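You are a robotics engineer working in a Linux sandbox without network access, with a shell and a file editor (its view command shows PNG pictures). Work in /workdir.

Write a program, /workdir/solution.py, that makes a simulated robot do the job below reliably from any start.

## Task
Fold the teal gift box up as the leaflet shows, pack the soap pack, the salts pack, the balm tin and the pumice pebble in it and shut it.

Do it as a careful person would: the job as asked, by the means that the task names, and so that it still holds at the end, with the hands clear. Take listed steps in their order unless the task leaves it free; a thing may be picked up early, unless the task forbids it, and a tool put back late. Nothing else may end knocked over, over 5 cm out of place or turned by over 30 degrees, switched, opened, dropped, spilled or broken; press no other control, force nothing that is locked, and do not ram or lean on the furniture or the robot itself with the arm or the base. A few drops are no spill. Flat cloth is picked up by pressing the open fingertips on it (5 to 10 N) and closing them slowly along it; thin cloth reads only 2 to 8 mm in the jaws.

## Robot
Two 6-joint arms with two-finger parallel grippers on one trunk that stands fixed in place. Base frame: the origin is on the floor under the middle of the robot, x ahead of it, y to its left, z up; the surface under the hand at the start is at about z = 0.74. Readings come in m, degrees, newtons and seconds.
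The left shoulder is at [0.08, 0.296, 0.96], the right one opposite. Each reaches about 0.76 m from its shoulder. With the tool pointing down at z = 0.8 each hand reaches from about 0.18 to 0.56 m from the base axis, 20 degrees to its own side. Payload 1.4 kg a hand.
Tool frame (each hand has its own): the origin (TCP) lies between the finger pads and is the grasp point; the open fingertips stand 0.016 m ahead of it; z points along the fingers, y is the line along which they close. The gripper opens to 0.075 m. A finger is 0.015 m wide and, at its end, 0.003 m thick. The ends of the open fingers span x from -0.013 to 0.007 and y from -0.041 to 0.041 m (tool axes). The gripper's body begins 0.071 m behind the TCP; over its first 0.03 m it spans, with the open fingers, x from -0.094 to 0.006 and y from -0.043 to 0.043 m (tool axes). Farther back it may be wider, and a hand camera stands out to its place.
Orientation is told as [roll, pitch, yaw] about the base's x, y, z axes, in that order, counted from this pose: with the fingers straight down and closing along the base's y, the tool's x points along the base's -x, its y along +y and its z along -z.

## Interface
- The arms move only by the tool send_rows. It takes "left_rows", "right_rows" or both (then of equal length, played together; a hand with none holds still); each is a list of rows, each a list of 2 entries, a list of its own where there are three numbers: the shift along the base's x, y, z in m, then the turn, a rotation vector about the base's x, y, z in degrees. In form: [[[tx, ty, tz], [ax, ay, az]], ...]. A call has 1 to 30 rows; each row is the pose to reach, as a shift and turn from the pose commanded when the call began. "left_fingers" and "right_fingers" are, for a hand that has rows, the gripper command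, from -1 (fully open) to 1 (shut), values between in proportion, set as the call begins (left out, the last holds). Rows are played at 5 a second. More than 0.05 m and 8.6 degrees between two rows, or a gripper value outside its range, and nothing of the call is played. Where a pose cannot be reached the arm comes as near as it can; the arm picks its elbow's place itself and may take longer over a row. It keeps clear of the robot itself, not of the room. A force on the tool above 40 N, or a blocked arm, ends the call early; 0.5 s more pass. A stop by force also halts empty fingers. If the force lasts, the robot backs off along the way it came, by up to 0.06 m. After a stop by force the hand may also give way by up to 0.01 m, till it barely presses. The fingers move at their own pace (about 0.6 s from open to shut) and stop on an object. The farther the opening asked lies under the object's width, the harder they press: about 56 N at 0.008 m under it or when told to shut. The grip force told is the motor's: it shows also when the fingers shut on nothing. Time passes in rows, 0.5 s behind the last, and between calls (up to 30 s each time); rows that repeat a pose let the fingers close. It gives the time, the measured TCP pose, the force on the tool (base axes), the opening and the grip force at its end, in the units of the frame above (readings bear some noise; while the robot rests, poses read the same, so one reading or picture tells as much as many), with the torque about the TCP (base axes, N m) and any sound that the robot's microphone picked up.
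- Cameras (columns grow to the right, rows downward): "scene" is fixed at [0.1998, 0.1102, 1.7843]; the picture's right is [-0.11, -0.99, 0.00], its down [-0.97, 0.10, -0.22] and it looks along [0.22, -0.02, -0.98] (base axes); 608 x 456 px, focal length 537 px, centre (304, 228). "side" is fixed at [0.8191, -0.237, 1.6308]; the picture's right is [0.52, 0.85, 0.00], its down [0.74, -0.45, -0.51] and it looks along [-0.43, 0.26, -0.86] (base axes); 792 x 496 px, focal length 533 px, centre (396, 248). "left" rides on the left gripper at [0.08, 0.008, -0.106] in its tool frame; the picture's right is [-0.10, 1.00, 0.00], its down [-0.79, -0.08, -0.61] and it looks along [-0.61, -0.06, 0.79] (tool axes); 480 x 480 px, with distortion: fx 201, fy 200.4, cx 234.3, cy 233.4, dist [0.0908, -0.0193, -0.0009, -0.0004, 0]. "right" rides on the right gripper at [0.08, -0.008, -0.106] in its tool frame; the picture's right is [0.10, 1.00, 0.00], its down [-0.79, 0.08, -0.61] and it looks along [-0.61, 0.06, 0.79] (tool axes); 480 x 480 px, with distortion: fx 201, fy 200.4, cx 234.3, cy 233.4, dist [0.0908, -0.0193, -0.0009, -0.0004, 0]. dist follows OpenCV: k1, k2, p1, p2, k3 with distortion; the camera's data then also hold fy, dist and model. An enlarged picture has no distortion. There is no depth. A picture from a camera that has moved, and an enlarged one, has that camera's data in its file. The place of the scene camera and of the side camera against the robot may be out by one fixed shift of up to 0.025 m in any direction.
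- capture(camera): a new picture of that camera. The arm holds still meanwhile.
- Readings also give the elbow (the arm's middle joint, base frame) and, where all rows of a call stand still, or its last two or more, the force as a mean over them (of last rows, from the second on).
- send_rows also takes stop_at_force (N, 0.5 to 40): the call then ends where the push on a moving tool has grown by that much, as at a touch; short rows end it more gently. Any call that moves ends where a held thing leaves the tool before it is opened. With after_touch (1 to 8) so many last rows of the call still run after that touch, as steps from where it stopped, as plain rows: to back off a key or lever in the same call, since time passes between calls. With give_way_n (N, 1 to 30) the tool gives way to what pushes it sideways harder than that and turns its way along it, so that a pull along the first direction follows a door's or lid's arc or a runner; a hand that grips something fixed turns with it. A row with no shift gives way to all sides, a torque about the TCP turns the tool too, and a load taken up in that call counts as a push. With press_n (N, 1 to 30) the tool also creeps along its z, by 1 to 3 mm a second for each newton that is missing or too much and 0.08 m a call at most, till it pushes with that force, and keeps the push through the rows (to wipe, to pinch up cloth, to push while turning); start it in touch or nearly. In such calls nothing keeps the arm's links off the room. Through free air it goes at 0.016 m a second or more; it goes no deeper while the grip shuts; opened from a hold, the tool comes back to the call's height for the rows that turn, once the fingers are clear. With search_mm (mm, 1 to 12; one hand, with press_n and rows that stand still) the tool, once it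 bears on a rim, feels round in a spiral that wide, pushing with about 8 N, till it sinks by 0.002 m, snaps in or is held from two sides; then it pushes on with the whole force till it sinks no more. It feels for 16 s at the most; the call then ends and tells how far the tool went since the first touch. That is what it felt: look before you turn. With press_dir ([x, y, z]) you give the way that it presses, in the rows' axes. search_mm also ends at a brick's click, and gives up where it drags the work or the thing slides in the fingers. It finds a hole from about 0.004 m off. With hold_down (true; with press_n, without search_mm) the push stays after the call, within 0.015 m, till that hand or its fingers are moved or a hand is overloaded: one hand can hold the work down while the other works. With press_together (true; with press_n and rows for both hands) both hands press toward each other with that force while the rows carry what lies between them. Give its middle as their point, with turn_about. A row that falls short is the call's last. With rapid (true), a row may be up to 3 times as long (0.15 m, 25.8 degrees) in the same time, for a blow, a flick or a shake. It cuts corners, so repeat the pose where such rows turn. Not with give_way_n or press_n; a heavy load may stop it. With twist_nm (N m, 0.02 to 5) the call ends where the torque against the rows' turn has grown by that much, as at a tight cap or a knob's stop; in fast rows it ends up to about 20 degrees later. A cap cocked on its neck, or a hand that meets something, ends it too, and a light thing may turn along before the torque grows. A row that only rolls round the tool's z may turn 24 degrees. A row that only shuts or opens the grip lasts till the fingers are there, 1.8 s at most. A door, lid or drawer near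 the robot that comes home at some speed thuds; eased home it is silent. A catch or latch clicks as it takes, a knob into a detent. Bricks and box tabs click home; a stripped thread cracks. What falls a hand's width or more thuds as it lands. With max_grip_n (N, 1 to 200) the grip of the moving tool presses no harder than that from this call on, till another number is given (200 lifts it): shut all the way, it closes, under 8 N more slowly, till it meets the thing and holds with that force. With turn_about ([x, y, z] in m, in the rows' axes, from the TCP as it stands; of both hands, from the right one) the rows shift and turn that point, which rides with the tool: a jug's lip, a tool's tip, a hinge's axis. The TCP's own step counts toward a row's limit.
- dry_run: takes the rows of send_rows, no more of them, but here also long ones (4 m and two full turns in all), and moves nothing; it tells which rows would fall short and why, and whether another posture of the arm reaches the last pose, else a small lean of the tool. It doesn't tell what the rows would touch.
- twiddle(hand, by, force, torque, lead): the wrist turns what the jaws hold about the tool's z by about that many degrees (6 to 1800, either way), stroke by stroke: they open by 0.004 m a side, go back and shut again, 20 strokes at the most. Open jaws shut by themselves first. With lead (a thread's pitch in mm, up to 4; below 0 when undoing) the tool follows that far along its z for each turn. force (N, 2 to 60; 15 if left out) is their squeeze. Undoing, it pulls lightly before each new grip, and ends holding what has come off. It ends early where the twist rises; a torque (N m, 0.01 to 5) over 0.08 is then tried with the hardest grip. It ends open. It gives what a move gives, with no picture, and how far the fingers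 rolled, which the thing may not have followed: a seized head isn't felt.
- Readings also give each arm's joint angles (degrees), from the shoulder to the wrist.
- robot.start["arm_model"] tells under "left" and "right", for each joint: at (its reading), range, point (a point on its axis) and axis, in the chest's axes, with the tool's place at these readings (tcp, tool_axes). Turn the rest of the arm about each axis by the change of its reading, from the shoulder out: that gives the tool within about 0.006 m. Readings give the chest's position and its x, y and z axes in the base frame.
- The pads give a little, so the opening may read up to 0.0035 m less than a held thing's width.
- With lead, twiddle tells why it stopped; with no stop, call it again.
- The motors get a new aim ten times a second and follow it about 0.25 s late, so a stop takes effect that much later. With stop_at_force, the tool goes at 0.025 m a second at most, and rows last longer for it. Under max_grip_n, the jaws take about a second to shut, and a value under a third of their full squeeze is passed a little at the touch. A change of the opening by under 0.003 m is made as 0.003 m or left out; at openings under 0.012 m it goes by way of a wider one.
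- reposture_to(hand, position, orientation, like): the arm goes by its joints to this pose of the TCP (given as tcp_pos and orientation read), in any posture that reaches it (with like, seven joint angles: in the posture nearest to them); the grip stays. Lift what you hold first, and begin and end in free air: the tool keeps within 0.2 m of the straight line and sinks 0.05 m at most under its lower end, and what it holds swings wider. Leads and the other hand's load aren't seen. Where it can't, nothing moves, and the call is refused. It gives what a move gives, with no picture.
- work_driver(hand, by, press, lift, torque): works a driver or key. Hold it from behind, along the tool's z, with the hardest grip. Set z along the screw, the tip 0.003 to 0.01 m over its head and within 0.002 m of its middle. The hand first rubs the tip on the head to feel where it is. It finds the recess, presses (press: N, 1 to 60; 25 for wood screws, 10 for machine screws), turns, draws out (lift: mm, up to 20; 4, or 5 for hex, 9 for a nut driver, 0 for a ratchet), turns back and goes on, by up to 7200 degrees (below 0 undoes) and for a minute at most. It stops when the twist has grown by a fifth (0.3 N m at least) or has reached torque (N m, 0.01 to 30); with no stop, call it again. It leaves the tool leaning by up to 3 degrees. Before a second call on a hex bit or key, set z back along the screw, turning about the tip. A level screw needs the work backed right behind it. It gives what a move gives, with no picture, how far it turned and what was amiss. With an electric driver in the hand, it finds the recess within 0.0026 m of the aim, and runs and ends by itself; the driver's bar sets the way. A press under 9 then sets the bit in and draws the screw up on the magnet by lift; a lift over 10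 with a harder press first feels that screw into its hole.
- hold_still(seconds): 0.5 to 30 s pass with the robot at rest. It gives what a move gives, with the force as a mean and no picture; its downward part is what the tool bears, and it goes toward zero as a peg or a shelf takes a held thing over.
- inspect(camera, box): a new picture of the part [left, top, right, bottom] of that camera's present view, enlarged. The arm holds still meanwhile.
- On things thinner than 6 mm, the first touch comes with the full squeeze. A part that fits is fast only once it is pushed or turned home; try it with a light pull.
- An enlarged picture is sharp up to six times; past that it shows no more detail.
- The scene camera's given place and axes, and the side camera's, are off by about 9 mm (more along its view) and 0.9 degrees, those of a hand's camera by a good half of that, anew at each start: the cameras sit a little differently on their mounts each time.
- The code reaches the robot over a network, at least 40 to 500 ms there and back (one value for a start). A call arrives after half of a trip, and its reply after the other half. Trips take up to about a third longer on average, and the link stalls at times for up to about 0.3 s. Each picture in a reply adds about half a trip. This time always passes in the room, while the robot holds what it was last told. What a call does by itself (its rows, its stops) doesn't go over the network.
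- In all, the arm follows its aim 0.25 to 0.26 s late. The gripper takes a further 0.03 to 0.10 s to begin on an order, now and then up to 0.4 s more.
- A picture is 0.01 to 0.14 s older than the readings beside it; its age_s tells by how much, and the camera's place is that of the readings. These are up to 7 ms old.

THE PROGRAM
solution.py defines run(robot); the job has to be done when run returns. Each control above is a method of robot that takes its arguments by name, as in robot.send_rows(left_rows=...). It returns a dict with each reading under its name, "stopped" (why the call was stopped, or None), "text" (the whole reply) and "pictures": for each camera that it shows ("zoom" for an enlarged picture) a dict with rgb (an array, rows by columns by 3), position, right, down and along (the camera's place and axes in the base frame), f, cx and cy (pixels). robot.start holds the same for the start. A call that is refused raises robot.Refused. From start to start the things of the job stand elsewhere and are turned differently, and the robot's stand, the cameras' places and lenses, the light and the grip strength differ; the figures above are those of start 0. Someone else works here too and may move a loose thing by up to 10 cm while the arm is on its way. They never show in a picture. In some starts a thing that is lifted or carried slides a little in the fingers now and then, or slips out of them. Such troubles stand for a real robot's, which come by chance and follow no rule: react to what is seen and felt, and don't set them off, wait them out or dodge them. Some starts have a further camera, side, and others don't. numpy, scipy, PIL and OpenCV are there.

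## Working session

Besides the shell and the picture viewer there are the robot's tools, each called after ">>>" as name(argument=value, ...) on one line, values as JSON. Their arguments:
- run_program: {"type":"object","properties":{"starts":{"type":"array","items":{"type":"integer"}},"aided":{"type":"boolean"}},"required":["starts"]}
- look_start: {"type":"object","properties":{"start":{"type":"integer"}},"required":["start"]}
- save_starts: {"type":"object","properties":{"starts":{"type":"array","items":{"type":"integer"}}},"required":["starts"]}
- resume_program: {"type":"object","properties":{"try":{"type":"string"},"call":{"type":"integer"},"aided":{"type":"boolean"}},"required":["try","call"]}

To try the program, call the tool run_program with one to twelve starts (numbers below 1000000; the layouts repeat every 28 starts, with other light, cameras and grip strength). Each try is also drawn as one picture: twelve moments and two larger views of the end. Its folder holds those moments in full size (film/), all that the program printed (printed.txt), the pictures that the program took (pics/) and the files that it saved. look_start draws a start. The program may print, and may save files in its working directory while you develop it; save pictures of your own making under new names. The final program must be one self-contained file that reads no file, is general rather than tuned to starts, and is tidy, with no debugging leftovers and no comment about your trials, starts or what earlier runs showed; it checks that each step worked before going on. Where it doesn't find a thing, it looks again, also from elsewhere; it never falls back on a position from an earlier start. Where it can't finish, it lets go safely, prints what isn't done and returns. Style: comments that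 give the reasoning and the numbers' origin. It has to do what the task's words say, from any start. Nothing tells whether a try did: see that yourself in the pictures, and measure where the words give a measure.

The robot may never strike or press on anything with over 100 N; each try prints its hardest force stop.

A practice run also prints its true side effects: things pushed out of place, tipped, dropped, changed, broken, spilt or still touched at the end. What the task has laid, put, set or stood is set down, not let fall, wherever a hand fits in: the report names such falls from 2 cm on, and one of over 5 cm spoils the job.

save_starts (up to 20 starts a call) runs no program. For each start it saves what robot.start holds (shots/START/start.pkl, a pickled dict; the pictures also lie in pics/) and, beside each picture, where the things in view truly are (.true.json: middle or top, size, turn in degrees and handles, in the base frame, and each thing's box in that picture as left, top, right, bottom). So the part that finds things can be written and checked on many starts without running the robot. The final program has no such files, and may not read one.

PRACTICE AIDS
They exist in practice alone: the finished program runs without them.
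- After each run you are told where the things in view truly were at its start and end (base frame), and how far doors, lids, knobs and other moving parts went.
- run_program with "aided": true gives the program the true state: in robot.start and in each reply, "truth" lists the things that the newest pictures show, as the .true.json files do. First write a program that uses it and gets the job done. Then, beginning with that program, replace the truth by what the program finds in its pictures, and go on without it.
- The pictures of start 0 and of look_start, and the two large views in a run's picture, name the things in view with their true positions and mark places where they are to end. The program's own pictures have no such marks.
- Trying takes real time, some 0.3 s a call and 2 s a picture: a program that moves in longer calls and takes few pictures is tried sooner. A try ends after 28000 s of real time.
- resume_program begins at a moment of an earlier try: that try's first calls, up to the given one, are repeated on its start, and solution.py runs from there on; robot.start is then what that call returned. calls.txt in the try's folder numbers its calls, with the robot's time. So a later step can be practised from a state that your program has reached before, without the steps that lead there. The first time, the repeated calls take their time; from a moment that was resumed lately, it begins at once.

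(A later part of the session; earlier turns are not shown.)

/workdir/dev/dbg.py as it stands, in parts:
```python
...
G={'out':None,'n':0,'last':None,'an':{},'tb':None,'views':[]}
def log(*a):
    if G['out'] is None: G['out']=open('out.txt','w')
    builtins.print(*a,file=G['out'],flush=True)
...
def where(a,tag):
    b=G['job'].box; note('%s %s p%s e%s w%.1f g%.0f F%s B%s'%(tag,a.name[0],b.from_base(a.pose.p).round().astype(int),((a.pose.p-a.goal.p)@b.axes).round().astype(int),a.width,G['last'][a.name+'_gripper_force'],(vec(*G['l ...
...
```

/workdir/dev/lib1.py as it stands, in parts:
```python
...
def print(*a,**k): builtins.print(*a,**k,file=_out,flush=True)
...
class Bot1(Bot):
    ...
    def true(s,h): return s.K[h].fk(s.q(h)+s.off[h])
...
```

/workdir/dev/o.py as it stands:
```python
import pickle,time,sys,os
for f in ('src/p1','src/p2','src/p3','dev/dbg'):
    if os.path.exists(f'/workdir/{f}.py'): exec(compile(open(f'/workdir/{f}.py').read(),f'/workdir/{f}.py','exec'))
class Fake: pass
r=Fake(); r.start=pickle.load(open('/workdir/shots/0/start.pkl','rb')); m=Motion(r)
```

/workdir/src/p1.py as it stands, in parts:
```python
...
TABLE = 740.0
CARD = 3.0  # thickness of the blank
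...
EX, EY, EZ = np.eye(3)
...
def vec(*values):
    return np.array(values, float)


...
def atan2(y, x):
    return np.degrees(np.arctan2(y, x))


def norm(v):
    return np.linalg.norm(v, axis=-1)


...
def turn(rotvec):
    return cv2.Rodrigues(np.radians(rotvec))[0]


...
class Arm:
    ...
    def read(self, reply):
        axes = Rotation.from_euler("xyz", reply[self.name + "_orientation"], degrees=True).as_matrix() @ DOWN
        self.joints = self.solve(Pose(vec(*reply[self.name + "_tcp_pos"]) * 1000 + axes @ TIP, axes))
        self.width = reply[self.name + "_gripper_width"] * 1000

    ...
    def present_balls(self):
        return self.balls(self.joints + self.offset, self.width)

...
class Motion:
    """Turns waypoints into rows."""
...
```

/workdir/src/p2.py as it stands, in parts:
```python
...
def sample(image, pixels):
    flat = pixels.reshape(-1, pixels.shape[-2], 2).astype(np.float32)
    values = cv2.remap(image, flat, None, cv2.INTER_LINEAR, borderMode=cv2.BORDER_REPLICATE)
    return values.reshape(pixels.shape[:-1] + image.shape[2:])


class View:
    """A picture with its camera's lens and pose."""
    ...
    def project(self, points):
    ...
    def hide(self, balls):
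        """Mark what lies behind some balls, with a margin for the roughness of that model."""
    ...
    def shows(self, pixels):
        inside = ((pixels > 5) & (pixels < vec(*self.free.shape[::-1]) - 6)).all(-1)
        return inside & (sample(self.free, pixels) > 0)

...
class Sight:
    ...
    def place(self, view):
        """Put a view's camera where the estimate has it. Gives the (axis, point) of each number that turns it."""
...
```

View /workdir/pics/m.png

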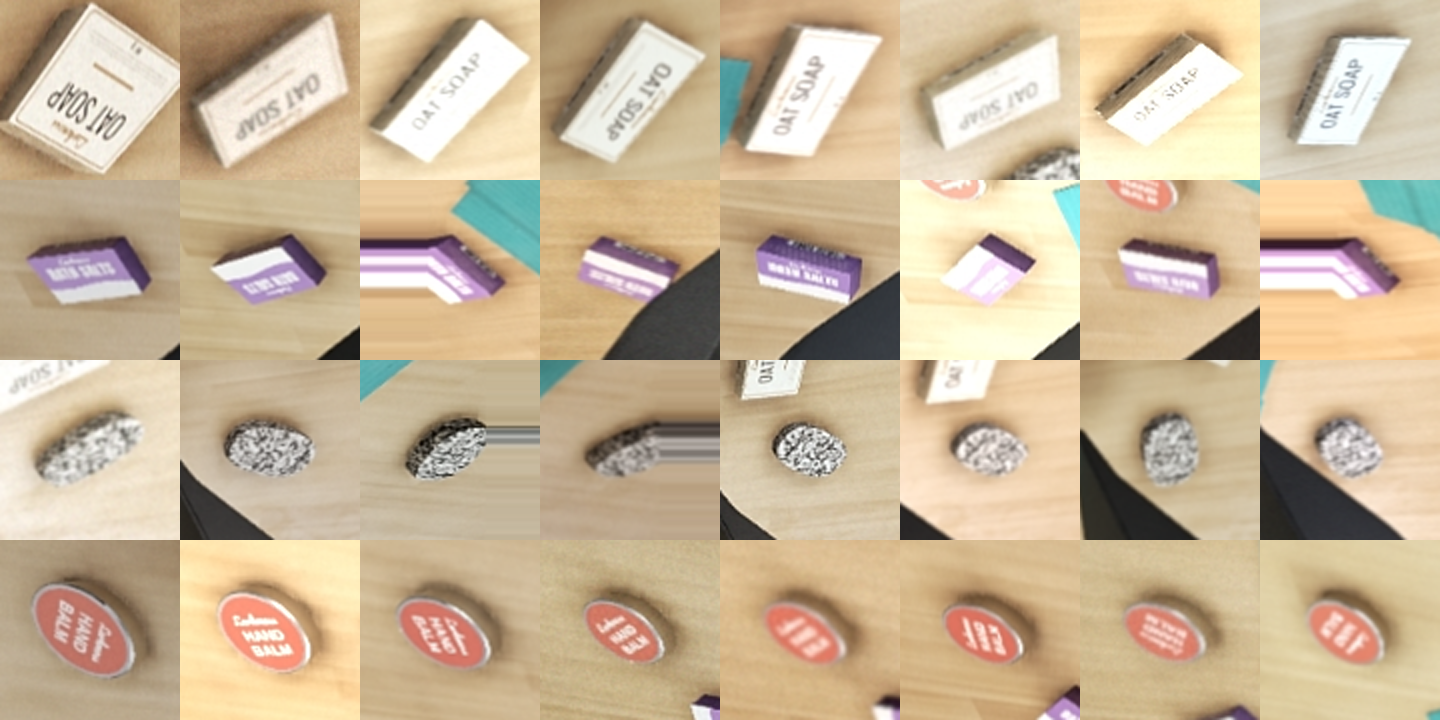

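```bash
cd /workdir && cat > dev/i2.py <<'E'
exec(open('/workdir/dev/o.py').read())
import json,glob
F={}
for s in range(40):
    st=pickle.load(open(f'shots/{s}/start.pkl','rb'))
    for cam in('left','right','scene'):
        T=json.load(open(f'shots/{s}/pics/000_{cam}.true.json'))['things']; v=View(cam,st['pictures'][cam])
        L=np.log(v.rgb+10); wood=np.median(L[v.vote<-.35],0)
        for t in T:
            if t['name'] in('soap pack','salts pack','balm tin','pumice pebble') and t.get('box'):
                l,u,r_,d=t['box']; c=vec((l+r_)/2,(u+d)/2)
                if min(l,u)<3 or r_>v.rgb.shape[1]-3 or d>v.rgb.shape[0]-3: continue
                p=vec(*t['centre'])*1000; off=c-v.project(p)
                g=np.stack(np.meshgrid(np.arange(-15,16,1.5),np.arange(-15,16,1.5),[11]),-1)[:,:,0]
                n=sample(L,v.project(p+g)+off)-wood; m_=n.mean((0,1))
                F.setdefault((t['name'],cam=='scene'),[]).append([m_[0]-m_[1],m_[2]-m_[1],m_[1],n[...,1].std(),m_[2]-m_[0],wood[0]-wood[2]])
np.set_printoptions(precision=2)
for k in sorted(F): print(k,len(F[k]));print(np.percentile(F[k],[0,8,50,92,100],axis=0).T)
E
python3 dev/i2.py | tr -s ' ' | tr -d '[]' | paste - - - - - - -
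```

```text
('balm tin', False) 41	 0.06 0.12 0.2 0.24 0.27	 -0.02 0.03 0.13 0.17 0.19	 -1.35 -0.41 -0.12 0.13 0.42	  0.09 0.12 0.17 0.53 0.81	 -0.22 -0.14 -0.07 0.01 0.05	  0.21 0.26 0.36 0.44 0.47
('balm tin', True) 39	-0.04 0.08 0.2 0.26 0.3 	  0.06 0.09 0.13 0.17 0.19	 -1.35 -0.22 -0.15 -0.02 0.13	  0.09 0.18 0.22 0.27 0.64	 -0.17 -0.12 -0.08 0.06 0.18	  0.24 0.27 0.35 0.44 0.48
('pumice pebble', False) 58	-0.19 -0.12 -0.1 -0.04 0.02	 -0. 0.1 0.2 0.23 0.28	 -1.54 -0.55 -0. 0.25 0.53	  0.06 0.08 0.13 0.64 1.08	 -0. 0.12 0.3 0.36 0.47	  0.21 0.24 0.34 0.43 0.46
('pumice pebble', True) 36	-0.16 -0.12 -0.1 -0.07 -0.05	  0.11 0.15 0.2 0.24 0.25	 -0.28 -0.17 -0.09 0.01 0.23	  0.13 0.17 0.27 0.46 0.48	  0.16 0.23 0.3 0.36 0.4 	  0.25 0.27 0.34 0.44 0.48
('salts pack', False) 50	-0.17 -0.08 -0.04 0.01 0.12	  0.11 0.21 0.33 0.37 0.41	 -1.02 -0.3 0.09 0.32 0.59	  0.05 0.11 0.16 0.6 0.68	 -0.02 0.21 0.37 0.43 0.55	  0.21 0.24 0.34 0.44 0.47
('salts pack', True) 38	-0.08 -0.07 -0.04 -0.02 -0.01	  0.22 0.26 0.33 0.4 0.42	 -0.11 0.04 0.07 0.14 0.27	  0.1 0.16 0.22 0.27 0.3 	  0.27 0.29 0.37 0.46 0.5 	  0.24 0.27 0.35 0.45 0.48
('soap pack', False) 47	-0.16 -0.14 -0.1 -0.07 -0.01	  0.06 0.08 0.19 0.23 0.26	 -1.29 -0.41 0.2 0.61 0.75	  0. 0.04 0.09 0.21 0.91	  0.09 0.17 0.28 0.36 0.4 	  0.21 0.22 0.33 0.41 0.45
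('soap pack', True) 39	-0.15 -0.13 -0.11 -0.08 -0.04	  0.12 0.13 0.19 0.24 0.26	 -0.7 0.11 0.17 0.28 0.41	  0.04 0.09 0.16 0.46 0.9 	  0.16 0.21 0.29 0.38 0.39	  0.24 0.27 0.35 0.44 0.47
```

```bash
cd /workdir && cat > dev/things.py <<'E'
# The things to pack, seen from above: length, width and the exponent of their outline (2 is round, 12 square).
THINGS = {"soap pack": (75, 50, 12), "salts pack": (70, 46, 12), "balm tin": (52, 52, 2), "pumice pebble": (74, 44, 2.5)}
THING_HEIGHT = 22.0


def find_things(view, middle, reach, step, level=TABLE):
    """The things whose tops show within (x, y) reach of a point, as {name: (x, y, yaw)}; step is the grid's pitch."""
    xs, ys = (np.arange(c - r, c + r, step) for c, r in zip(middle, reach))
    pixels = view.project(np.stack(np.broadcast_arrays(xs, ys[:, None], level + THING_HEIGHT), -1))
    shown, vote = view.shows(pixels), sample(view.vote, pixels)
    # Colours are taken against the wood's, which cancels the camera's cast.
    logs = np.log(view.rgb + 10)
    colour = cv2.GaussianBlur(sample(logs, pixels) - np.median(logs[view.vote < -0.35], 0), (0, 0), 1.5 / step)
    bright = colour[..., 1]
    red, blue = colour[..., 0] - bright, colour[..., 2] - bright
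    strange = np.clip(np.hypot(red, blue) / 0.05 - 2, -1, 1)
    wood = (shown & (strange < 0)).astype(np.float32)
    bright = bright - cv2.GaussianBlur(bright * wood, (0, 0), 30 / step) / (cv2.GaussianBlur(wood, (0, 0), 30 / step) + 1e-3)
    lit = cv2.GaussianBlur(bright, (0, 0), 3 / step) > -0.5  # the shaded sides tell nothing of the top
    top = (np.where(vote > 0.7, -1, np.where(lit, strange, -0.3)) * shown).astype(np.float32)
    reddish, purple = (red > 0.15) & (red > blue), (red + blue > 0.3) & (blue > red)
    half = int(56 / step)
    grid = np.stack(np.meshgrid(*[np.arange(-half, half + 1) * step] * 2), -1)
    found = {}
    for name, (length, width, power) in THINGS.items():
        part = [cv2.blur(mask.astype(np.float32), (int(36 / step),) * 2) for mask in (reddish, purple, bright < 0)]
        plain = (part[0] < 0.1) & (part[1] < 0.1)
        likely = {"balm tin": part[0] > 0.25, "salts pack": (part[1] > 0.12) & (part[0] < 0.1),
                  "soap pack": plain & (part[2] < 0.35), "pumice pebble": plain & (part[2] > 0.2)}[name]
        best = (0,)
        for yaw in range(0, 180 if length > width else 1, 5):
            local = np.abs(grid @ turn(EZ * yaw)[:2, :2]) / (length / 2, width / 2)
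            radius = (local ** power).sum(-1) ** (1 / power)
            inside, ring = radius < 1, (radius > 1) & (radius < 1.3)
            kernel = (inside / inside.sum() - ring / ring.sum()) / 2
            _, score, _, (u, v) = cv2.minMaxLoc(cv2.filter2D(top, -1, kernel, borderType=cv2.BORDER_CONSTANT) * likely)
            best = max(best, (score, xs[u], ys[v], yaw,[p[v,u] for p in part]))
        found[name] = best
    return found
E
cat > dev/i3.py <<'E'
exec(open('/workdir/dev/o.py').read())
if 'THINGS' not in globals(): exec(open('/workdir/dev/things.py').read())
import json,glob
np.set_printoptions(precision=2)
A={};t0=time.time()
for s in range(40):
    st=pickle.load(open(f'shots/{s}/start.pkl','rb')); r.start=st; m=Motion(r)
    for cam in('left','right','scene'):
        T={t['name']:t for t in json.load(open(f'shots/{s}/pics/000_{cam}.true.json'))['things']}; v=View(cam,st['pictures'][cam]); v.hide(np.vstack([a.present_balls() for a in m.arms]))
        f=find_things(v,(480,0),(300,650),2.5)
        for n,b in f.items():
            t=T.get(n); ok=False; vis=False
            if t and t.get('box'):
                l,u,r_,d=t['box']; vis=v.shows(np.array([[l,u],[r_,u],[l,d],[r_,d]],float)).all()
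                if len(b)>1: e=v.project(vec(b[1],b[2],751))-vec((l+r_)/2,(u+d)/2); ok=norm(e)<12
            if ok and vis: A.setdefault((n,cam=='scene'),[]).append([b[0],abs((b[3]-t['yaw']+90)%180-90),*b[4]])
            elif vis: print('miss',s,cam,n,np.round(b[0],2),np.array(b[4:]))
            elif not ok and b[0]>.55: print('false',s,cam,n,np.array(b[:4]),np.array(b[4]))
for k in sorted(A): print(k,len(A[k]),np.percentile(A[k],[0,10,90,100],axis=0).T.tolist().__repr__()[:0],' | '.join(str(x) for x in np.percentile(A[k],[0,10,90,100],axis=0).T))
print((time.time()-t0)/120)
E
python3 dev/i3.py | tr -s ' '
```

```text
false 1 right soap pack [ 0.56 412.5 405. 65. ] [0. 0. 0.35]
false 1 scene soap pack [ 0.57 732.5 -85. 105. ] [0. 0. 0.]
false 2 right soap pack [ 0.6 602.5 -200. 85. ] [0. 0. 0.]
false 3 right soap pack [ 0.72 507.5 327.5 165. ] [0. 0. 0.26]
miss 5 left soap pack 0.53 [[0. 0. 0.]]
false 5 scene soap pack [ 0.65 495. 360. 60. ] [0. 0. 0.34]
miss 8 right soap pack 0.49 [[0. 0. 0.]]
miss 8 right balm tin 0.2 [[0.26 0.31 0. ]]
false 9 right soap pack [ 0.62 550. 410. 65. ] [0. 0. 0.29]
false 10 scene soap pack [ 0.56 660. -205. 85. ] [0. 0. 0.]
miss 12 right soap pack 0.54 [[0.01 0. 0.07]]
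miss 12 right balm tin 0.43 [[0.26 0. 0.12]]
false 12 scene soap pack [ 0.64 610. 265. 0. ] [0. 0. 0.35]
miss 12 scene balm tin -0.0 [[0. 0. 0.]]
false 13 scene soap pack [ 0.63 692.5 -65. 105. ] [0. 0. 0.]
miss 13 scene balm tin 0.0 [[0. 0. 1.]]
false 13 scene pumice pebble [ 0.55 300. -282.5 15. ] [0.06 0. 0.5 ]
miss 15 left soap pack 0.4 [[0. 0. 0.]]
false 17 right soap pack [ 0.63 655. -90. 0. ] [0. 0. 0.]
miss 17 right pumice pebble 0.45 [[0. 0. 1.]]
false 19 left soap pack [ 0.77 560. 377.5 25. ] [0. 0. 0.35]
false 20 right soap pack [ 0.65 560. 247.5 145. ] [0. 0. 0.32]
false 20 scene soap pack [ 0.63 752.5 -167.5 85. ] [0. 0. 0.]
miss 21 scene soap pack 0.88 [[0. 0.08 0.15]]
miss 21 scene balm tin 0.0 [[0. 0. 0.]]
false 22 right soap pack [ 0.79 510. -377.5 135. ] [0. 0.07 0.2 ]
miss 22 right balm tin 0.0 [[0. 0. 1.]]
miss 24 left soap pack 0.67 [[0. 0.1 0.13]]
false 27 right soap pack [ 0.72 502.5 330. 10. ] [0. 0. 0.28]
false 29 right soap pack [ 0.61 422.5 415. 50. ] [0. 0. 0.33]
miss 31 right pumice pebble 0.44 [[0. 0. 0.41]]
miss 31 scene soap pack 0.53 [[0. 0. 0.04]]
false 33 right soap pack [ 0.61 637.5 -170. 85. ] [0. 0. 0.]
miss 34 right pumice pebble 0.4 [[0. 0. 0.21]]
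false 36 scene soap pack [ 0.71 612.5 285. 15. ] [0. 0. 0.35]
miss 37 scene salts pack 0.36 [[0.08 0.22 0.53]]
('balm tin', False) 32 [0.19 0.64 0.84 0.88] | [ 1. 5. 83.3 87. ] | [0.44 0.54 0.79 0.82] | [0. 0. 0.2 0.42] | [0.54 0.65 0.83 0.91]
('balm tin', True) 31 [0.47 0.63 0.89 0.92] | [ 5. 5. 84. 87.] | [0.4 0.56 0.74 0.83] | [0. 0. 0.2 0.23] | [0.49 0.68 0.8 0.84]
('pumice pebble', False) 24 [0.44 0.51 0.69 0.81] | [ 0. 1. 20.6 30. ] | [0. 0. 0. 0.] | [0. 0. 0. 0.] | [0.2 0.3 0.54 0.55]
('pumice pebble', True) 29 [0.37 0.79 0.9 0.93] | [ 0. 0. 4. 20.] | [0. 0. 0. 0.] | [0. 0. 0. 0.] | [0.2 0.35 0.63 0.77]
('salts pack', False) 19 [0.45 0.55 0.75 0.75] | [ 1. 1. 65. 81.] | [0. 0. 0. 0.] | [0.14 0.26 0.59 0.69] | [0.07 0.16 0.34 0.41]
('salts pack', True) 34 [0.51 0.54 0.68 0.77] | [ 0. 1. 87. 90.] | [0. 0. 0. 0.] | [0.13 0.32 0.59 0.76] | [0. 0.21 0.39 0.49]
('soap pack', False) 27 [0.48 0.59 0.87 0.89] | [ 1. 2. 7. 88.] | [0. 0. 0. 0.] | [0. 0. 0. 0.] | [0. 0. 0.02 0.32]
('soap pack', True) 21 [0.58 0.74 0.9 0.92] | [0. 0. 2. 3.] | [0. 0. 0. 0.] | [0. 0. 0. 0.] | [0. 0. 0.11 0.17]
0.85367418328921
```

```bash
cd /workdir && cat > dev/things.py <<'E'
# The things to pack, seen from above: length, width and the exponent of their outline (2 is round, 12 square).
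THINGS = {"soap pack": (75, 50, 12), "salts pack": (70, 46, 12), "balm tin": (52, 52, 2),
          "pumice pebble": (74, 44, 2.5)}
THING_HEIGHT = 22.0


def find_things(view, middle, reach, step, level=TABLE):
    """The things whose tops show within (x, y) reach of a point, as {name: (score, x, y, yaw)}.

    The picture is redrawn on a grid at the height of the tops. A top scores 1 if all of it differs from wood and
    card and all that is round it doesn't; its colours tell which thing it can be.
    """
    def smooth(image, mm):
        return cv2.GaussianBlur(image.astype(np.float32), (0, 0), mm / step)

    xs, ys = (np.arange(c - r, c + r, step) for c, r in zip(middle, reach))
    pixels = view.project(np.stack(np.broadcast_arrays(xs, ys[:, None], level + THING_HEIGHT), -1))
    shown, logs = view.shows(pixels), np.log(view.rgb + 10)
    colour = smooth(sample(logs, pixels) - np.median(logs[view.vote < -0.35], 0), 1.5)  # cancels the camera's cast
    red, blue = colour[..., 0] - colour[..., 1], colour[..., 2] - colour[..., 1]
    strange = np.clip(np.hypot(red, blue) / 0.05 - 2, -1, 1)
    wood = shown & (strange < 0)
    bright = colour[..., 0] - smooth(colour[..., 0] * wood, 30) / (smooth(wood, 30) + 1e-3)
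    lit = smooth(bright, 3) > -0.65  # the shaded sides don't belong to the top
    top = (np.where(sample(view.vote, pixels) > 0.8, -1, np.where(lit, strange, -0.5)) * shown).astype(np.float32)
    reddish, purple, dark = (smooth(mask, 10) for mask in
                             ((red > 0.15) & (red > blue), (red + blue > 0.3) & (blue > red), bright < -0.1))
    plain = (reddish < 0.1) & (purple < 0.08)
    likely = {"balm tin": reddish > 0.25, "salts pack": (purple > 0.12) & (reddish < 0.1),
              "soap pack": plain & (dark < 0.3), "pumice pebble": plain & (dark > 0.15)}
    half = int(56 / step)
    grid = np.stack(np.meshgrid(*[np.arange(-half, half + 1) * step] * 2), -1)
    scores, yaws = {}, {}
    for name, (length, width, power) in THINGS.items():
        maps = []
        for yaw in range(0, 180 if length > width else 1, 5):
            radius = np.linalg.norm(grid @ turn(EZ * yaw)[:2, :2] / (length / 2, width / 2), power, axis=-1)
            inside, ring = radius < 1, (radius > 1) & (radius < 1.3)
            kernel = (inside / inside.sum() - ring / ring.sum()) / 2
            maps.append(cv2.filter2D(top, -1, kernel, borderType=cv2.BORDER_CONSTANT))
        scores[name], yaws[name] = np.max(maps, 0) * likely[name], np.argmax(maps, 0) * 5.0
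    winner = cv2.dilate(np.max(list(scores.values()), 0), np.ones((half, half)))  # one thing to a place
    found = {}
    for name, score in scores.items():
        _, best, _, (u, v) = cv2.minMaxLoc(score * (score >= winner))
        if best > 0.6:
            found[name] = best, xs[u], ys[v], yaws[name][v, u]
    return found
E
cat > dev/i3.py <<'E'
exec(open('/workdir/dev/o.py').read())
if 'THINGS' not in globals(): exec(open('/workdir/dev/things.py').read())
import json,glob
np.set_printoptions(precision=2)
A={};t0=time.time();tiles=[]
for s in range(40):
    st=pickle.load(open(f'shots/{s}/start.pkl','rb')); r.start=st; m=Motion(r)
    for cam in('left','right','scene'):
        T={t['name']:t for t in json.load(open(f'shots/{s}/pics/000_{cam}.true.json'))['things']}; v=View(cam,st['pictures'][cam]); v.hide(np.vstack([a.present_balls() for a in m.arms]))
        f=find_things(v,(480,0),(300,650),2.5)
        for n in THINGS:
            b=f.get(n); t=T.get(n); ok=False; vis=False
            if t and t.get('box'):
                l,u,r_,d=t['box']; vis=v.shows(np.array([[l,u],[r_,u],[l,d],[r_,d]],float)).all() and (cam=='scene' or norm(vec(*t['centre'][:2])*1000-v.eye[:2])<280)
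                if b: e=v.project(vec(b[1],b[2],751))-vec((l+r_)/2,(u+d)/2); ok=norm(e)<12
            if ok and vis: A.setdefault((n,cam=='scene'),[]).append([b[0],abs((b[3]-t['yaw']+90)%180-90)])
            elif vis: print('miss',s,cam,n); tiles.append(cv2.resize(cv2.getRectSubPix(v.rgb.astype('u1'),(100,100),((l+r_)/2,(u+d)/2)),(200,200)))
            if b and not ok: print('false',s,cam,n,np.array(b))
for k in sorted(A): print(k,len(A[k]),' | '.join(str(x) for x in np.percentile(A[k],[0,10,90,100],axis=0).T))
print((time.time()-t0)/120); cv2.imwrite('pics/m.png',np.hstack(tiles)[...,::-1])
E
python3 dev/i3.py | tr -s ' '
```

```text
false 2 right soap pack [ 0.6 602.5 -200. 85. ]
false 3 right soap pack [ 0.71 507.5 327.5 170. ]
miss 5 left soap pack
miss 7 scene salts pack
miss 8 right balm tin
false 9 right soap pack [ 0.62 550. 410. 65. ]
miss 12 scene balm tin
false 13 scene soap pack [ 0.63 692.5 -65. 105. ]
miss 13 scene balm tin
miss 14 scene salts pack
miss 15 left soap pack
miss 15 scene salts pack
false 17 right soap pack [ 0.66 655. -90. 0. ]
miss 17 scene salts pack
miss 18 scene salts pack
false 19 left soap pack [ 0.78 560. 375. 25. ]
miss 19 scene salts pack
false 20 right soap pack [ 0.63 557.5 247.5 145. ]
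false 20 scene soap pack [ 0.62 752.5 -167.5 85. ]
miss 21 scene soap pack
false 21 scene soap pack [ 0.81 572.5 -375. 135. ]
miss 21 scene salts pack
miss 21 scene balm tin
false 22 right soap pack [ 0.77 510. -375. 135. ]
miss 22 scene salts pack
miss 24 scene soap pack
false 27 right soap pack [ 0.68 497.5 327.5 15. ]
miss 31 left soap pack
miss 31 scene soap pack
miss 31 scene salts pack
miss 31 scene balm tin
miss 31 scene pumice pebble
false 33 right soap pack [ 0.65 517.5 330. 50. ]
miss 33 scene salts pack
miss 35 scene salts pack
miss 37 right balm tin
miss 37 scene salts pack
miss 37 scene balm tin
miss 39 scene salts pack
('balm tin', False) 15 [0.62 0.7 0.87 0.87] | [ 1. 2.6 83. 87. ]
('balm tin', True) 29 [0.6 0.64 0.9 0.92] | [ 5. 5. 84. 87.]
('pumice pebble', False) 2 [0.63 0.64 0.69 0.7 ] | [2. 2.1 2.9 3. ]
('pumice pebble', True) 28 [0.78 0.79 0.91 0.93] | [0. 0. 4. 8.]
('salts pack', True) 22 [0.6 0.6 0.68 0.76] | [ 1. 1. 87. 89.]
('soap pack', False) 16 [0.61 0.63 0.88 0.89] | [1. 2. 6.5 7. ]
('soap pack', True) 20 [0.69 0.78 0.9 0.92] | [0. 0. 2.1 3. ]
0.9334344804286957
```

View /workdir/pics/m.png

```text
read_image /workdir/pics/m.png failed: ret.returncode=1, ret.stderr=b'convert: the picture is 5400x200 pixels; each side may be at most 4096\n'
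```

```bash
cd /workdir && cat > dev/i4.py <<'E'
exec(open('/workdir/dev/o.py').read())
exec(open('/workdir/dev/things.py').read().replace("    half = int","    G['m']=np.vstack([sample(view.rgb,pixels),np.dstack([top*127+128]*3)])\n    half = int"))
import json
tiles=[]
for s,cam,n in [(7,'scene','salts pack'),(14,'scene','salts pack'),(15,'scene','salts pack'),(17,'scene','salts pack'),(21,'scene','salts pack'),(21,'scene','balm tin'),(31,'scene','salts pack'),(31,'scene','soap pack'),(31,'scene','pumice pebble'),(12,'scene','balm tin'),(13,'scene','balm tin'),(24,'scene','soap pack'),(5,'left','soap pack'),(15,'left','soap pack')]:
    st=pickle.load(open(f'shots/{s}/start.pkl','rb'))
    T={t['name']:t for t in json.load(open(f'shots/{s}/pics/000_{cam}.true.json'))['things']}; v=View(cam,st['pictures'][cam])
    find_things(v,vec(*T[n]['centre'][:2])*1000,(80,80),1.3); tiles.append(G['m'])
cv2.imwrite('pics/m.png',np.hstack([t[:246,:123] for t in tiles])[...,::-1])
E
python3 dev/i4.py
```

```text
[ WARN:0@3.210] global loadsave.cpp:1063 imwrite_ Unsupported depth image for selected encoder is fallbacked to CV_8U.
```

View /workdir/pics/m.png

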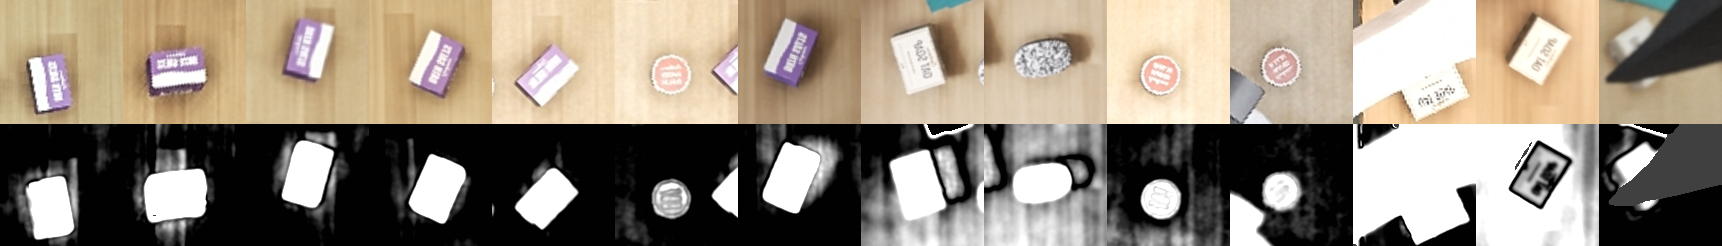

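```bash
cd /workdir && cat > dev/things.py <<'E'
# The things to pack: length and width as they lie.
THINGS = {"soap pack": (75, 50), "pumice pebble": (74, 44), "salts pack": (70, 46), "balm tin": (52, 52)}
THING_HEIGHT = 22.0
Sighting = namedtuple("Sighting", "misfit place yaw")


def find_things(view, middle, reach, step, level=TABLE):
    """The things that show within (x, y) reach of a point: patches of their size that are neither wood nor card."""
    xs, ys = (np.arange(c - r, c + r, step) for c, r in zip(middle, reach))
    pixels = view.project(np.stack(np.broadcast_arrays(xs, ys[:, None], level + THING_HEIGHT - 2), -1))
    shown, vote = view.shows(pixels), sample(view.vote, pixels)
    rgb = cv2.GaussianBlur(sample(view.rgb, pixels), (0, 0), 1.5 / step)
    # Colours are taken against those of the wood nearby, which cancels the camera's cast.
    wood = np.where((shown & (vote < -0.3))[..., None], rgb, np.median(view.rgb[view.vote < -0.35], 0))
    wood = cv2.medianBlur(wood.astype(np.uint8), int(130 / step) | 1) + 10.0
    red, green, blue = np.moveaxis(np.log((rgb + 10) / wood), -1, 0)
    strength = np.clip(np.log(wood[..., 0] / wood[..., 2]), 0.2, 0.4)
    red, blue = (red - green) / strength, (blue - green) / strength
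    card = cv2.dilate((vote > 0.8).astype(np.uint8), np.ones((int(8 / step) | 1,) * 2)) > 0
    card &= cv2.blur(vote, (int(20 / step),) * 2) > -0.5
    strange = ((blue + np.abs(red) > 0.36) & ~card | ~shown).astype(np.uint8)  # shadows are less blue than wood
    core = 15.0  # patches are thinned by this much, which parts those that touch
    count, labels = cv2.connectedComponents((cv2.distanceTransform(strange, cv2.DIST_L2, 5) * step > core).astype("u1"))
    found = {}
    for label in range(1, count):
        patch = (cv2.distanceTransform((labels != label).astype(np.uint8), cv2.DIST_L2, 5) * step < core + 4) & (strange > 0)
        points = np.argwhere(patch)[:, ::-1] * step + (xs[0], ys[0])
        axes = np.linalg.eigh(np.cov(points.T))[1][:, ::-1]
        size = np.ptp(points @ axes, axis=0) + step
        if (red[patch] > np.maximum(blue[patch], 0.25)).mean() > 0.3:
            name = "balm tin"
        elif (red[patch] + blue[patch] > 0.65).mean() > 0.2:
            name = "salts pack"
        else:  # the soap is evenly light, the pebble speckled
            name = "pumice pebble" if np.percentile(green[labels == label], 35) < 0.05 and patch.sum() * step ** 2 < 3500 else "soap pack"
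        misfit = np.abs(size - THINGS[name] - 3).max()
        if misfit < 14 and shown[patch].mean() > 0.97 and (name not in found or misfit < found[name].misfit):
            found[name] = Sighting(misfit, vec(*points.mean(0), level), atan2(axes[1, 0], axes[0, 0]))
            G['f',name]=[*size,patch.sum()*step**2,patch.sum()*step**2/size.prod(),*np.percentile(green[patch],[35,60]),np.median(np.abs(green-cv2.blur(green,(7,7)))[patch])]
    return found
E
cat > dev/i3.py <<'E'
exec(open('/workdir/dev/o.py').read())
if 'THINGS' not in globals(): exec(open('/workdir/dev/things.py').read())
import json,glob
np.set_printoptions(precision=2)
A={};t0=time.time();tiles=[]
for s in range(40):
    st=pickle.load(open(f'shots/{s}/start.pkl','rb')); r.start=st; m=Motion(r)
    for cam in('left','right','scene','side'):
        if cam not in st['pictures']: continue
        T={t['name']:t for t in json.load(open(f'shots/{s}/pics/000_{cam}.true.json'))['things']}; v=View(cam,st['pictures'][cam]); v.hide(np.vstack([a.present_balls() for a in m.arms]))
        f=find_things(v,(480,0),(300,650),2)
        for n in THINGS:
            b=f.get(n); t=T.get(n); vis=False; who=None
            if b: who=next((k for k in THINGS if T.get(k,{}).get('box') and norm(v.project(b.place+[0,0,11])-np.reshape(T[k]['box'],(2,2)).mean(0))<14),None)
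            if t and t.get('box'):
                l,u,r_,d=t['box']; vis=v.shows(np.array([[l-8,u-8],[r_+8,u-8],[l-8,d+8],[r_+8,d+8]],float)).all() and (cam[0]=='s' or norm(vec(*t['centre'][:2])*1000-v.eye[:2])<250)
            if who: A.setdefault(who,[]).append([abs((b.yaw-T[who]['yaw']+90)%180-90),*G.get(('f',n),[])])
            if vis and who!=n: print('miss',s,cam,n,end='; '); tiles.append(cv2.resize(cv2.getRectSubPix(v.rgb.astype('u1'),(90,90),((l+r_)/2,(u+d)/2)),(120,120)))
            if b and who!=n: print('false',s,cam,n,who,b.place[:2].round(),end='; ')
print()
for k in sorted(A): print(k,len(A[k]),' | '.join(str(x) for x in np.percentile(A[k],[0,10,90,100],axis=0).T))
print((time.time()-t0)/120); tiles+=[tiles[0]*0]*(-len(tiles)%12); cv2.imwrite('pics/m.png',np.vstack([np.hstack(tiles[i:i+12]) for i in range(0,len(tiles),12)])[...,::-1])
E
python3 dev/i3.py | tr -s ' '
```

```text
false 0 right soap pack None [238. -95.]; miss 1 side salts pack; false 3 right soap pack pumice pebble [507. 331.]; miss 3 side salts pack; miss 3 side balm tin; miss 4 side salts pack; miss 5 side salts pack; miss 7 side soap pack; false 7 side soap pack pumice pebble [556. 369.]; miss 7 side pumice pebble; miss 7 side salts pack; false 8 left pumice pebble None [227. 100.]; miss 8 side salts pack; miss 9 scene salts pack; miss 9 side salts pack; false 10 scene soap pack None [761. -70.]; miss 10 side salts pack; miss 10 side balm tin; false 13 right soap pack None [255. -24.]; miss 13 side pumice pebble; miss 14 scene salts pack; miss 15 side pumice pebble; miss 16 side soap pack; miss 17 side salts pack; miss 18 side salts pack; false 19 side soap pack None [754. 463.]; miss 19 side pumice pebble; miss 19 side salts pack; miss 19 side balm tin; false 20 scene soap pack None [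 752. -170.]; miss 20 side salts pack; miss 21 scene balm tin; false 21 side soap pack None [306. 218.]; miss 21 side salts pack; false 22 right soap pack None [ 367. -281.]; miss 22 scene salts pack; miss 22 side salts pack; miss 23 side balm tin; miss 24 scene balm tin; miss 25 side salts pack; miss 26 side salts pack; miss 27 side salts pack; miss 28 side soap pack; miss 28 side salts pack; miss 29 side balm tin; miss 30 scene salts pack; miss 30 side soap pack; false 30 side soap pack pumice pebble [495. 247.]; miss 30 side pumice pebble; false 31 right soap pack None [463. 229.]; miss 31 scene salts pack; miss 31 side salts pack; miss 31 side balm tin; miss 32 right balm tin; miss 32 side salts pack; miss 33 side salts pack; miss 34 side soap pack; false 34 side soap pack pumice pebble [514. 355.]; miss 34 side pumice pebble; miss 35 scene salts pack; false 35 side soap pack None [ 720. -215.]; miss 35 side balm tin; false 36 scene soap pack None [ 748. -203.]; miss 36 side salts pack; false 37 scene soap pack None [750. -60.]; miss 37 side salts pack; miss 38 side soap pack; false 38 side soap pack None [695. -16.]; miss 39 scene salts pack; miss 39 side salts pack; 
balm tin 87 [ 1.57 13.45 84.02 89.78] | [49.47 51.99 56.78 62.13] | [46.12 50.15 53.22 55.1 ] | [1768. 1972.8 2240. 2476. ] | [0.7 0.73 0.76 0.77] | [-0.45 -0.3 -0.18 -0.12] | [-0.31 -0.18 -0.06 -0. ] | [0.05 0.06 0.12 0.15]
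pumice pebble 77 [ 0.11 0.48 6. 11.67] | [67.63 73.21 81.54 89.27] | [43.24 45.58 52.18 62.73] | [2428. 2688. 3277.6 3876. ] | [0.72 0.76 0.81 0.81] | [-0.18 -0.13 -0.05 -0.03] | [-0.08 -0.04 0.02 0.05] | [0.03 0.04 0.1 0.12]
salts pack 37 [ 0.03 0.2 3.17 10.58] | [77.87 78.47 85.11 86.81] | [50.61 53.01 60.57 62.57] | [3748. 3828. 4328.8 4384. ] | [0.79 0.87 0.91 0.92] | [-0.27 -0.21 -0.05 0.1 ] | [0. 0.03 0.14 0.21] | [0.04 0.06 0.1 0.12]
soap pack 78 [ 0.04 0.23 6.68 13.62] | [75.18 76.88 87.06 91.34] | [47.68 51.29 58.44 66.38] | [3224. 3602.4 4327.6 4872. ] | [0.78 0.83 0.92 0.95] | [0.05 0.15 0.25 0.29] | [0.07 0.19 0.31 0.44] | [0.01 0.02 0.05 0.06]
0.10258561372756958
```

View /workdir/pics/m.png

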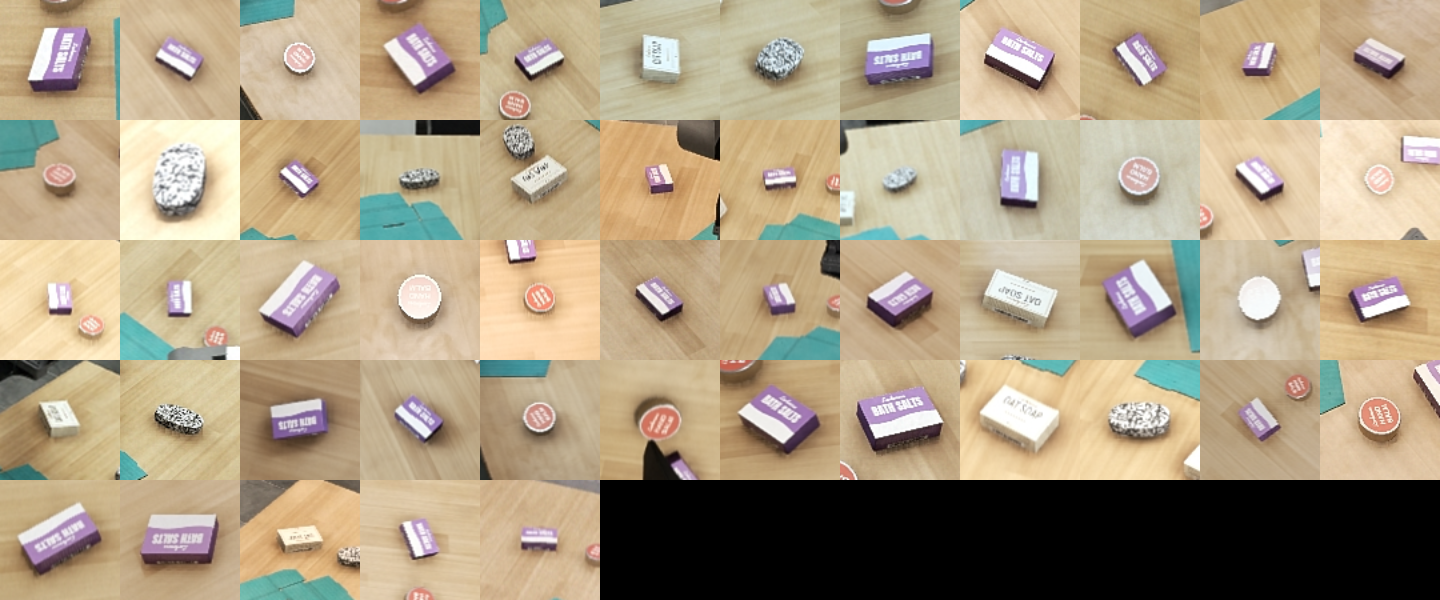

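```bash
cd /workdir && cat >> src/p2.py <<'E'

# The things to pack: length and width as they lie.
THINGS = {"soap pack": (75, 50), "pumice pebble": (74, 44), "salts pack": (70, 46), "balm tin": (52, 52)}
THING_HEIGHT = 22.0
Sighting = namedtuple("Sighting", "misfit place yaw")


def find_things(view, middle, reach, step, boxed=False):
    """The things that show within (x, y) reach of a point: patches of their size that are neither wood nor card.

    The picture is first redrawn on a grid with this step, at the height of the things' tops.
    """
    def distance(mask):
        return cv2.distanceTransform(mask.astype(np.uint8), cv2.DIST_L2, 5) * step

    level = TABLE + CARD * boxed
    xs, ys = (np.arange(c - r, c + r, step) for c, r in zip(middle, reach))
    pixels = view.project(np.stack(np.broadcast_arrays(xs, ys[:, None], level + THING_HEIGHT - 2), -1))
    shown, vote = view.shows(pixels), sample(view.vote, pixels)
    rgb = cv2.GaussianBlur(sample(view.rgb, pixels), (0, 0), 1.5 / step)
    # Colours are taken against those of the wood nearby, which cancels the camera's cast.
    usual = np.median(view.rgb[view.vote <= max(-0.35, np.percentile(view.vote, 3))], 0)
    wood = np.where((shown & (vote < -0.3))[..., None], rgb, usual)
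    wood = cv2.medianBlur(wood.astype(np.uint8), int(130 / step) | 1) + 10.0
    red, green, blue = np.moveaxis(np.log((rgb + 10) / wood), -1, 0)
    strength = np.clip(np.log(wood[..., 0] / wood[..., 2]), 0.2, 0.4)
    red, blue = (red - green) / strength, (blue - green) / strength
    card = distance(distance(vote > 0.8) < 3) < 6
    strange = (blue + np.abs(red) > 0.36) & ~card | ~shown  # shadows are less blue than wood, and don't count
    core = 15.0  # patches are thinned by this much, which parts those that touch
    count, labels = cv2.connectedComponents((distance(strange) > core).astype(np.uint8))
    found = {}
    for label in range(1, count):
        away = distance(labels != label) - core
        patch, around = (away < 4) & strange, (away > 8) & (away < 18)
        points = np.argwhere(patch)[:, ::-1] * step + (xs[0], ys[0])
        axes = np.linalg.eigh(np.cov(points.T))[1][:, ::-1]
        size = np.ptp(points @ axes, axis=0) + step
        if size[0] < 64:  # glare can take the tin's red away, so it is told by its size
            name = "balm tin"
        elif ((red + blue > 0.65) & (blue > red))[patch].mean() > 0.2:
            name = "salts pack"
        else:  # the soap is evenly lighter than the wood, the pebble speckled
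            name = "soap pack" if np.percentile(green[patch], 35) > 0.02 else "pumice pebble"
        excess = size - THINGS[name]  # a thing's sides add to its patch
        clear = shown[patch].mean() > 0.97 and (card if boxed else ~strange & ~card)[around].mean() > 0.45
        sighting = Sighting(np.abs(excess - 3).max(), vec(*points.mean(0), level), atan2(axes[1, 0], axes[0, 0]))
        if clear and -11 < excess.min() and excess.max() < 26 and sighting.misfit <= found.get(name, sighting).misfit:
            found[name] = sighting
    return found

E
python3 dev/i3.py | tr -s ' '
```

```text
false 0 right soap pack None [238. -95.]; miss 7 side soap pack; miss 7 side salts pack; false 8 left pumice pebble None [227. 100.]; miss 9 side salts pack; false 10 scene balm tin None [655. -84.]; false 10 side pumice pebble None [ 201. -615.]; miss 10 side salts pack; false 11 side balm tin None [756. 164.]; false 13 left balm tin None [231. 372.]; miss 17 side salts pack; miss 18 side salts pack; false 19 side soap pack None [754. 463.]; miss 19 side pumice pebble; miss 19 side balm tin; false 20 scene soap pack None [743. 44.]; false 20 scene balm tin None [745. -47.]; miss 21 scene balm tin; false 21 side soap pack None [ 758. -188.]; miss 21 side salts pack; false 22 right soap pack None [ 370. -281.]; false 22 right balm tin None [ 290. -172.]; miss 24 scene balm tin; false 24 side balm tin None [290. 207.]; miss 26 side salts pack; miss 27 side salts pack; miss 30 side soap pack; false 31 right soap pack None [463. 227.]; miss 32 right balm tin; false 35 side soap pack None [ 720. -213.]; miss 35 side balm tin; false 35 side balm tin None [718. -87.]; false 36 scene soap pack None [675. 138.]; false 37 left balm tin None [687. 91.]; false 37 scene soap pack None [750.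 -59.]; miss 37 side soap pack; false 37 side soap pack None [731. -28.]; miss 39 side salts pack; 
balm tin 92 [ 0.52 8.51 84.11 89.78]
pumice pebble 81 [ 0.11 0.5 6.41 16.56]
salts pack 66 [ 0.03 0.22 7.42 11.82]
soap pack 83 [ 0.04 0.24 7.68 14.89]
0.09966238737106323
```

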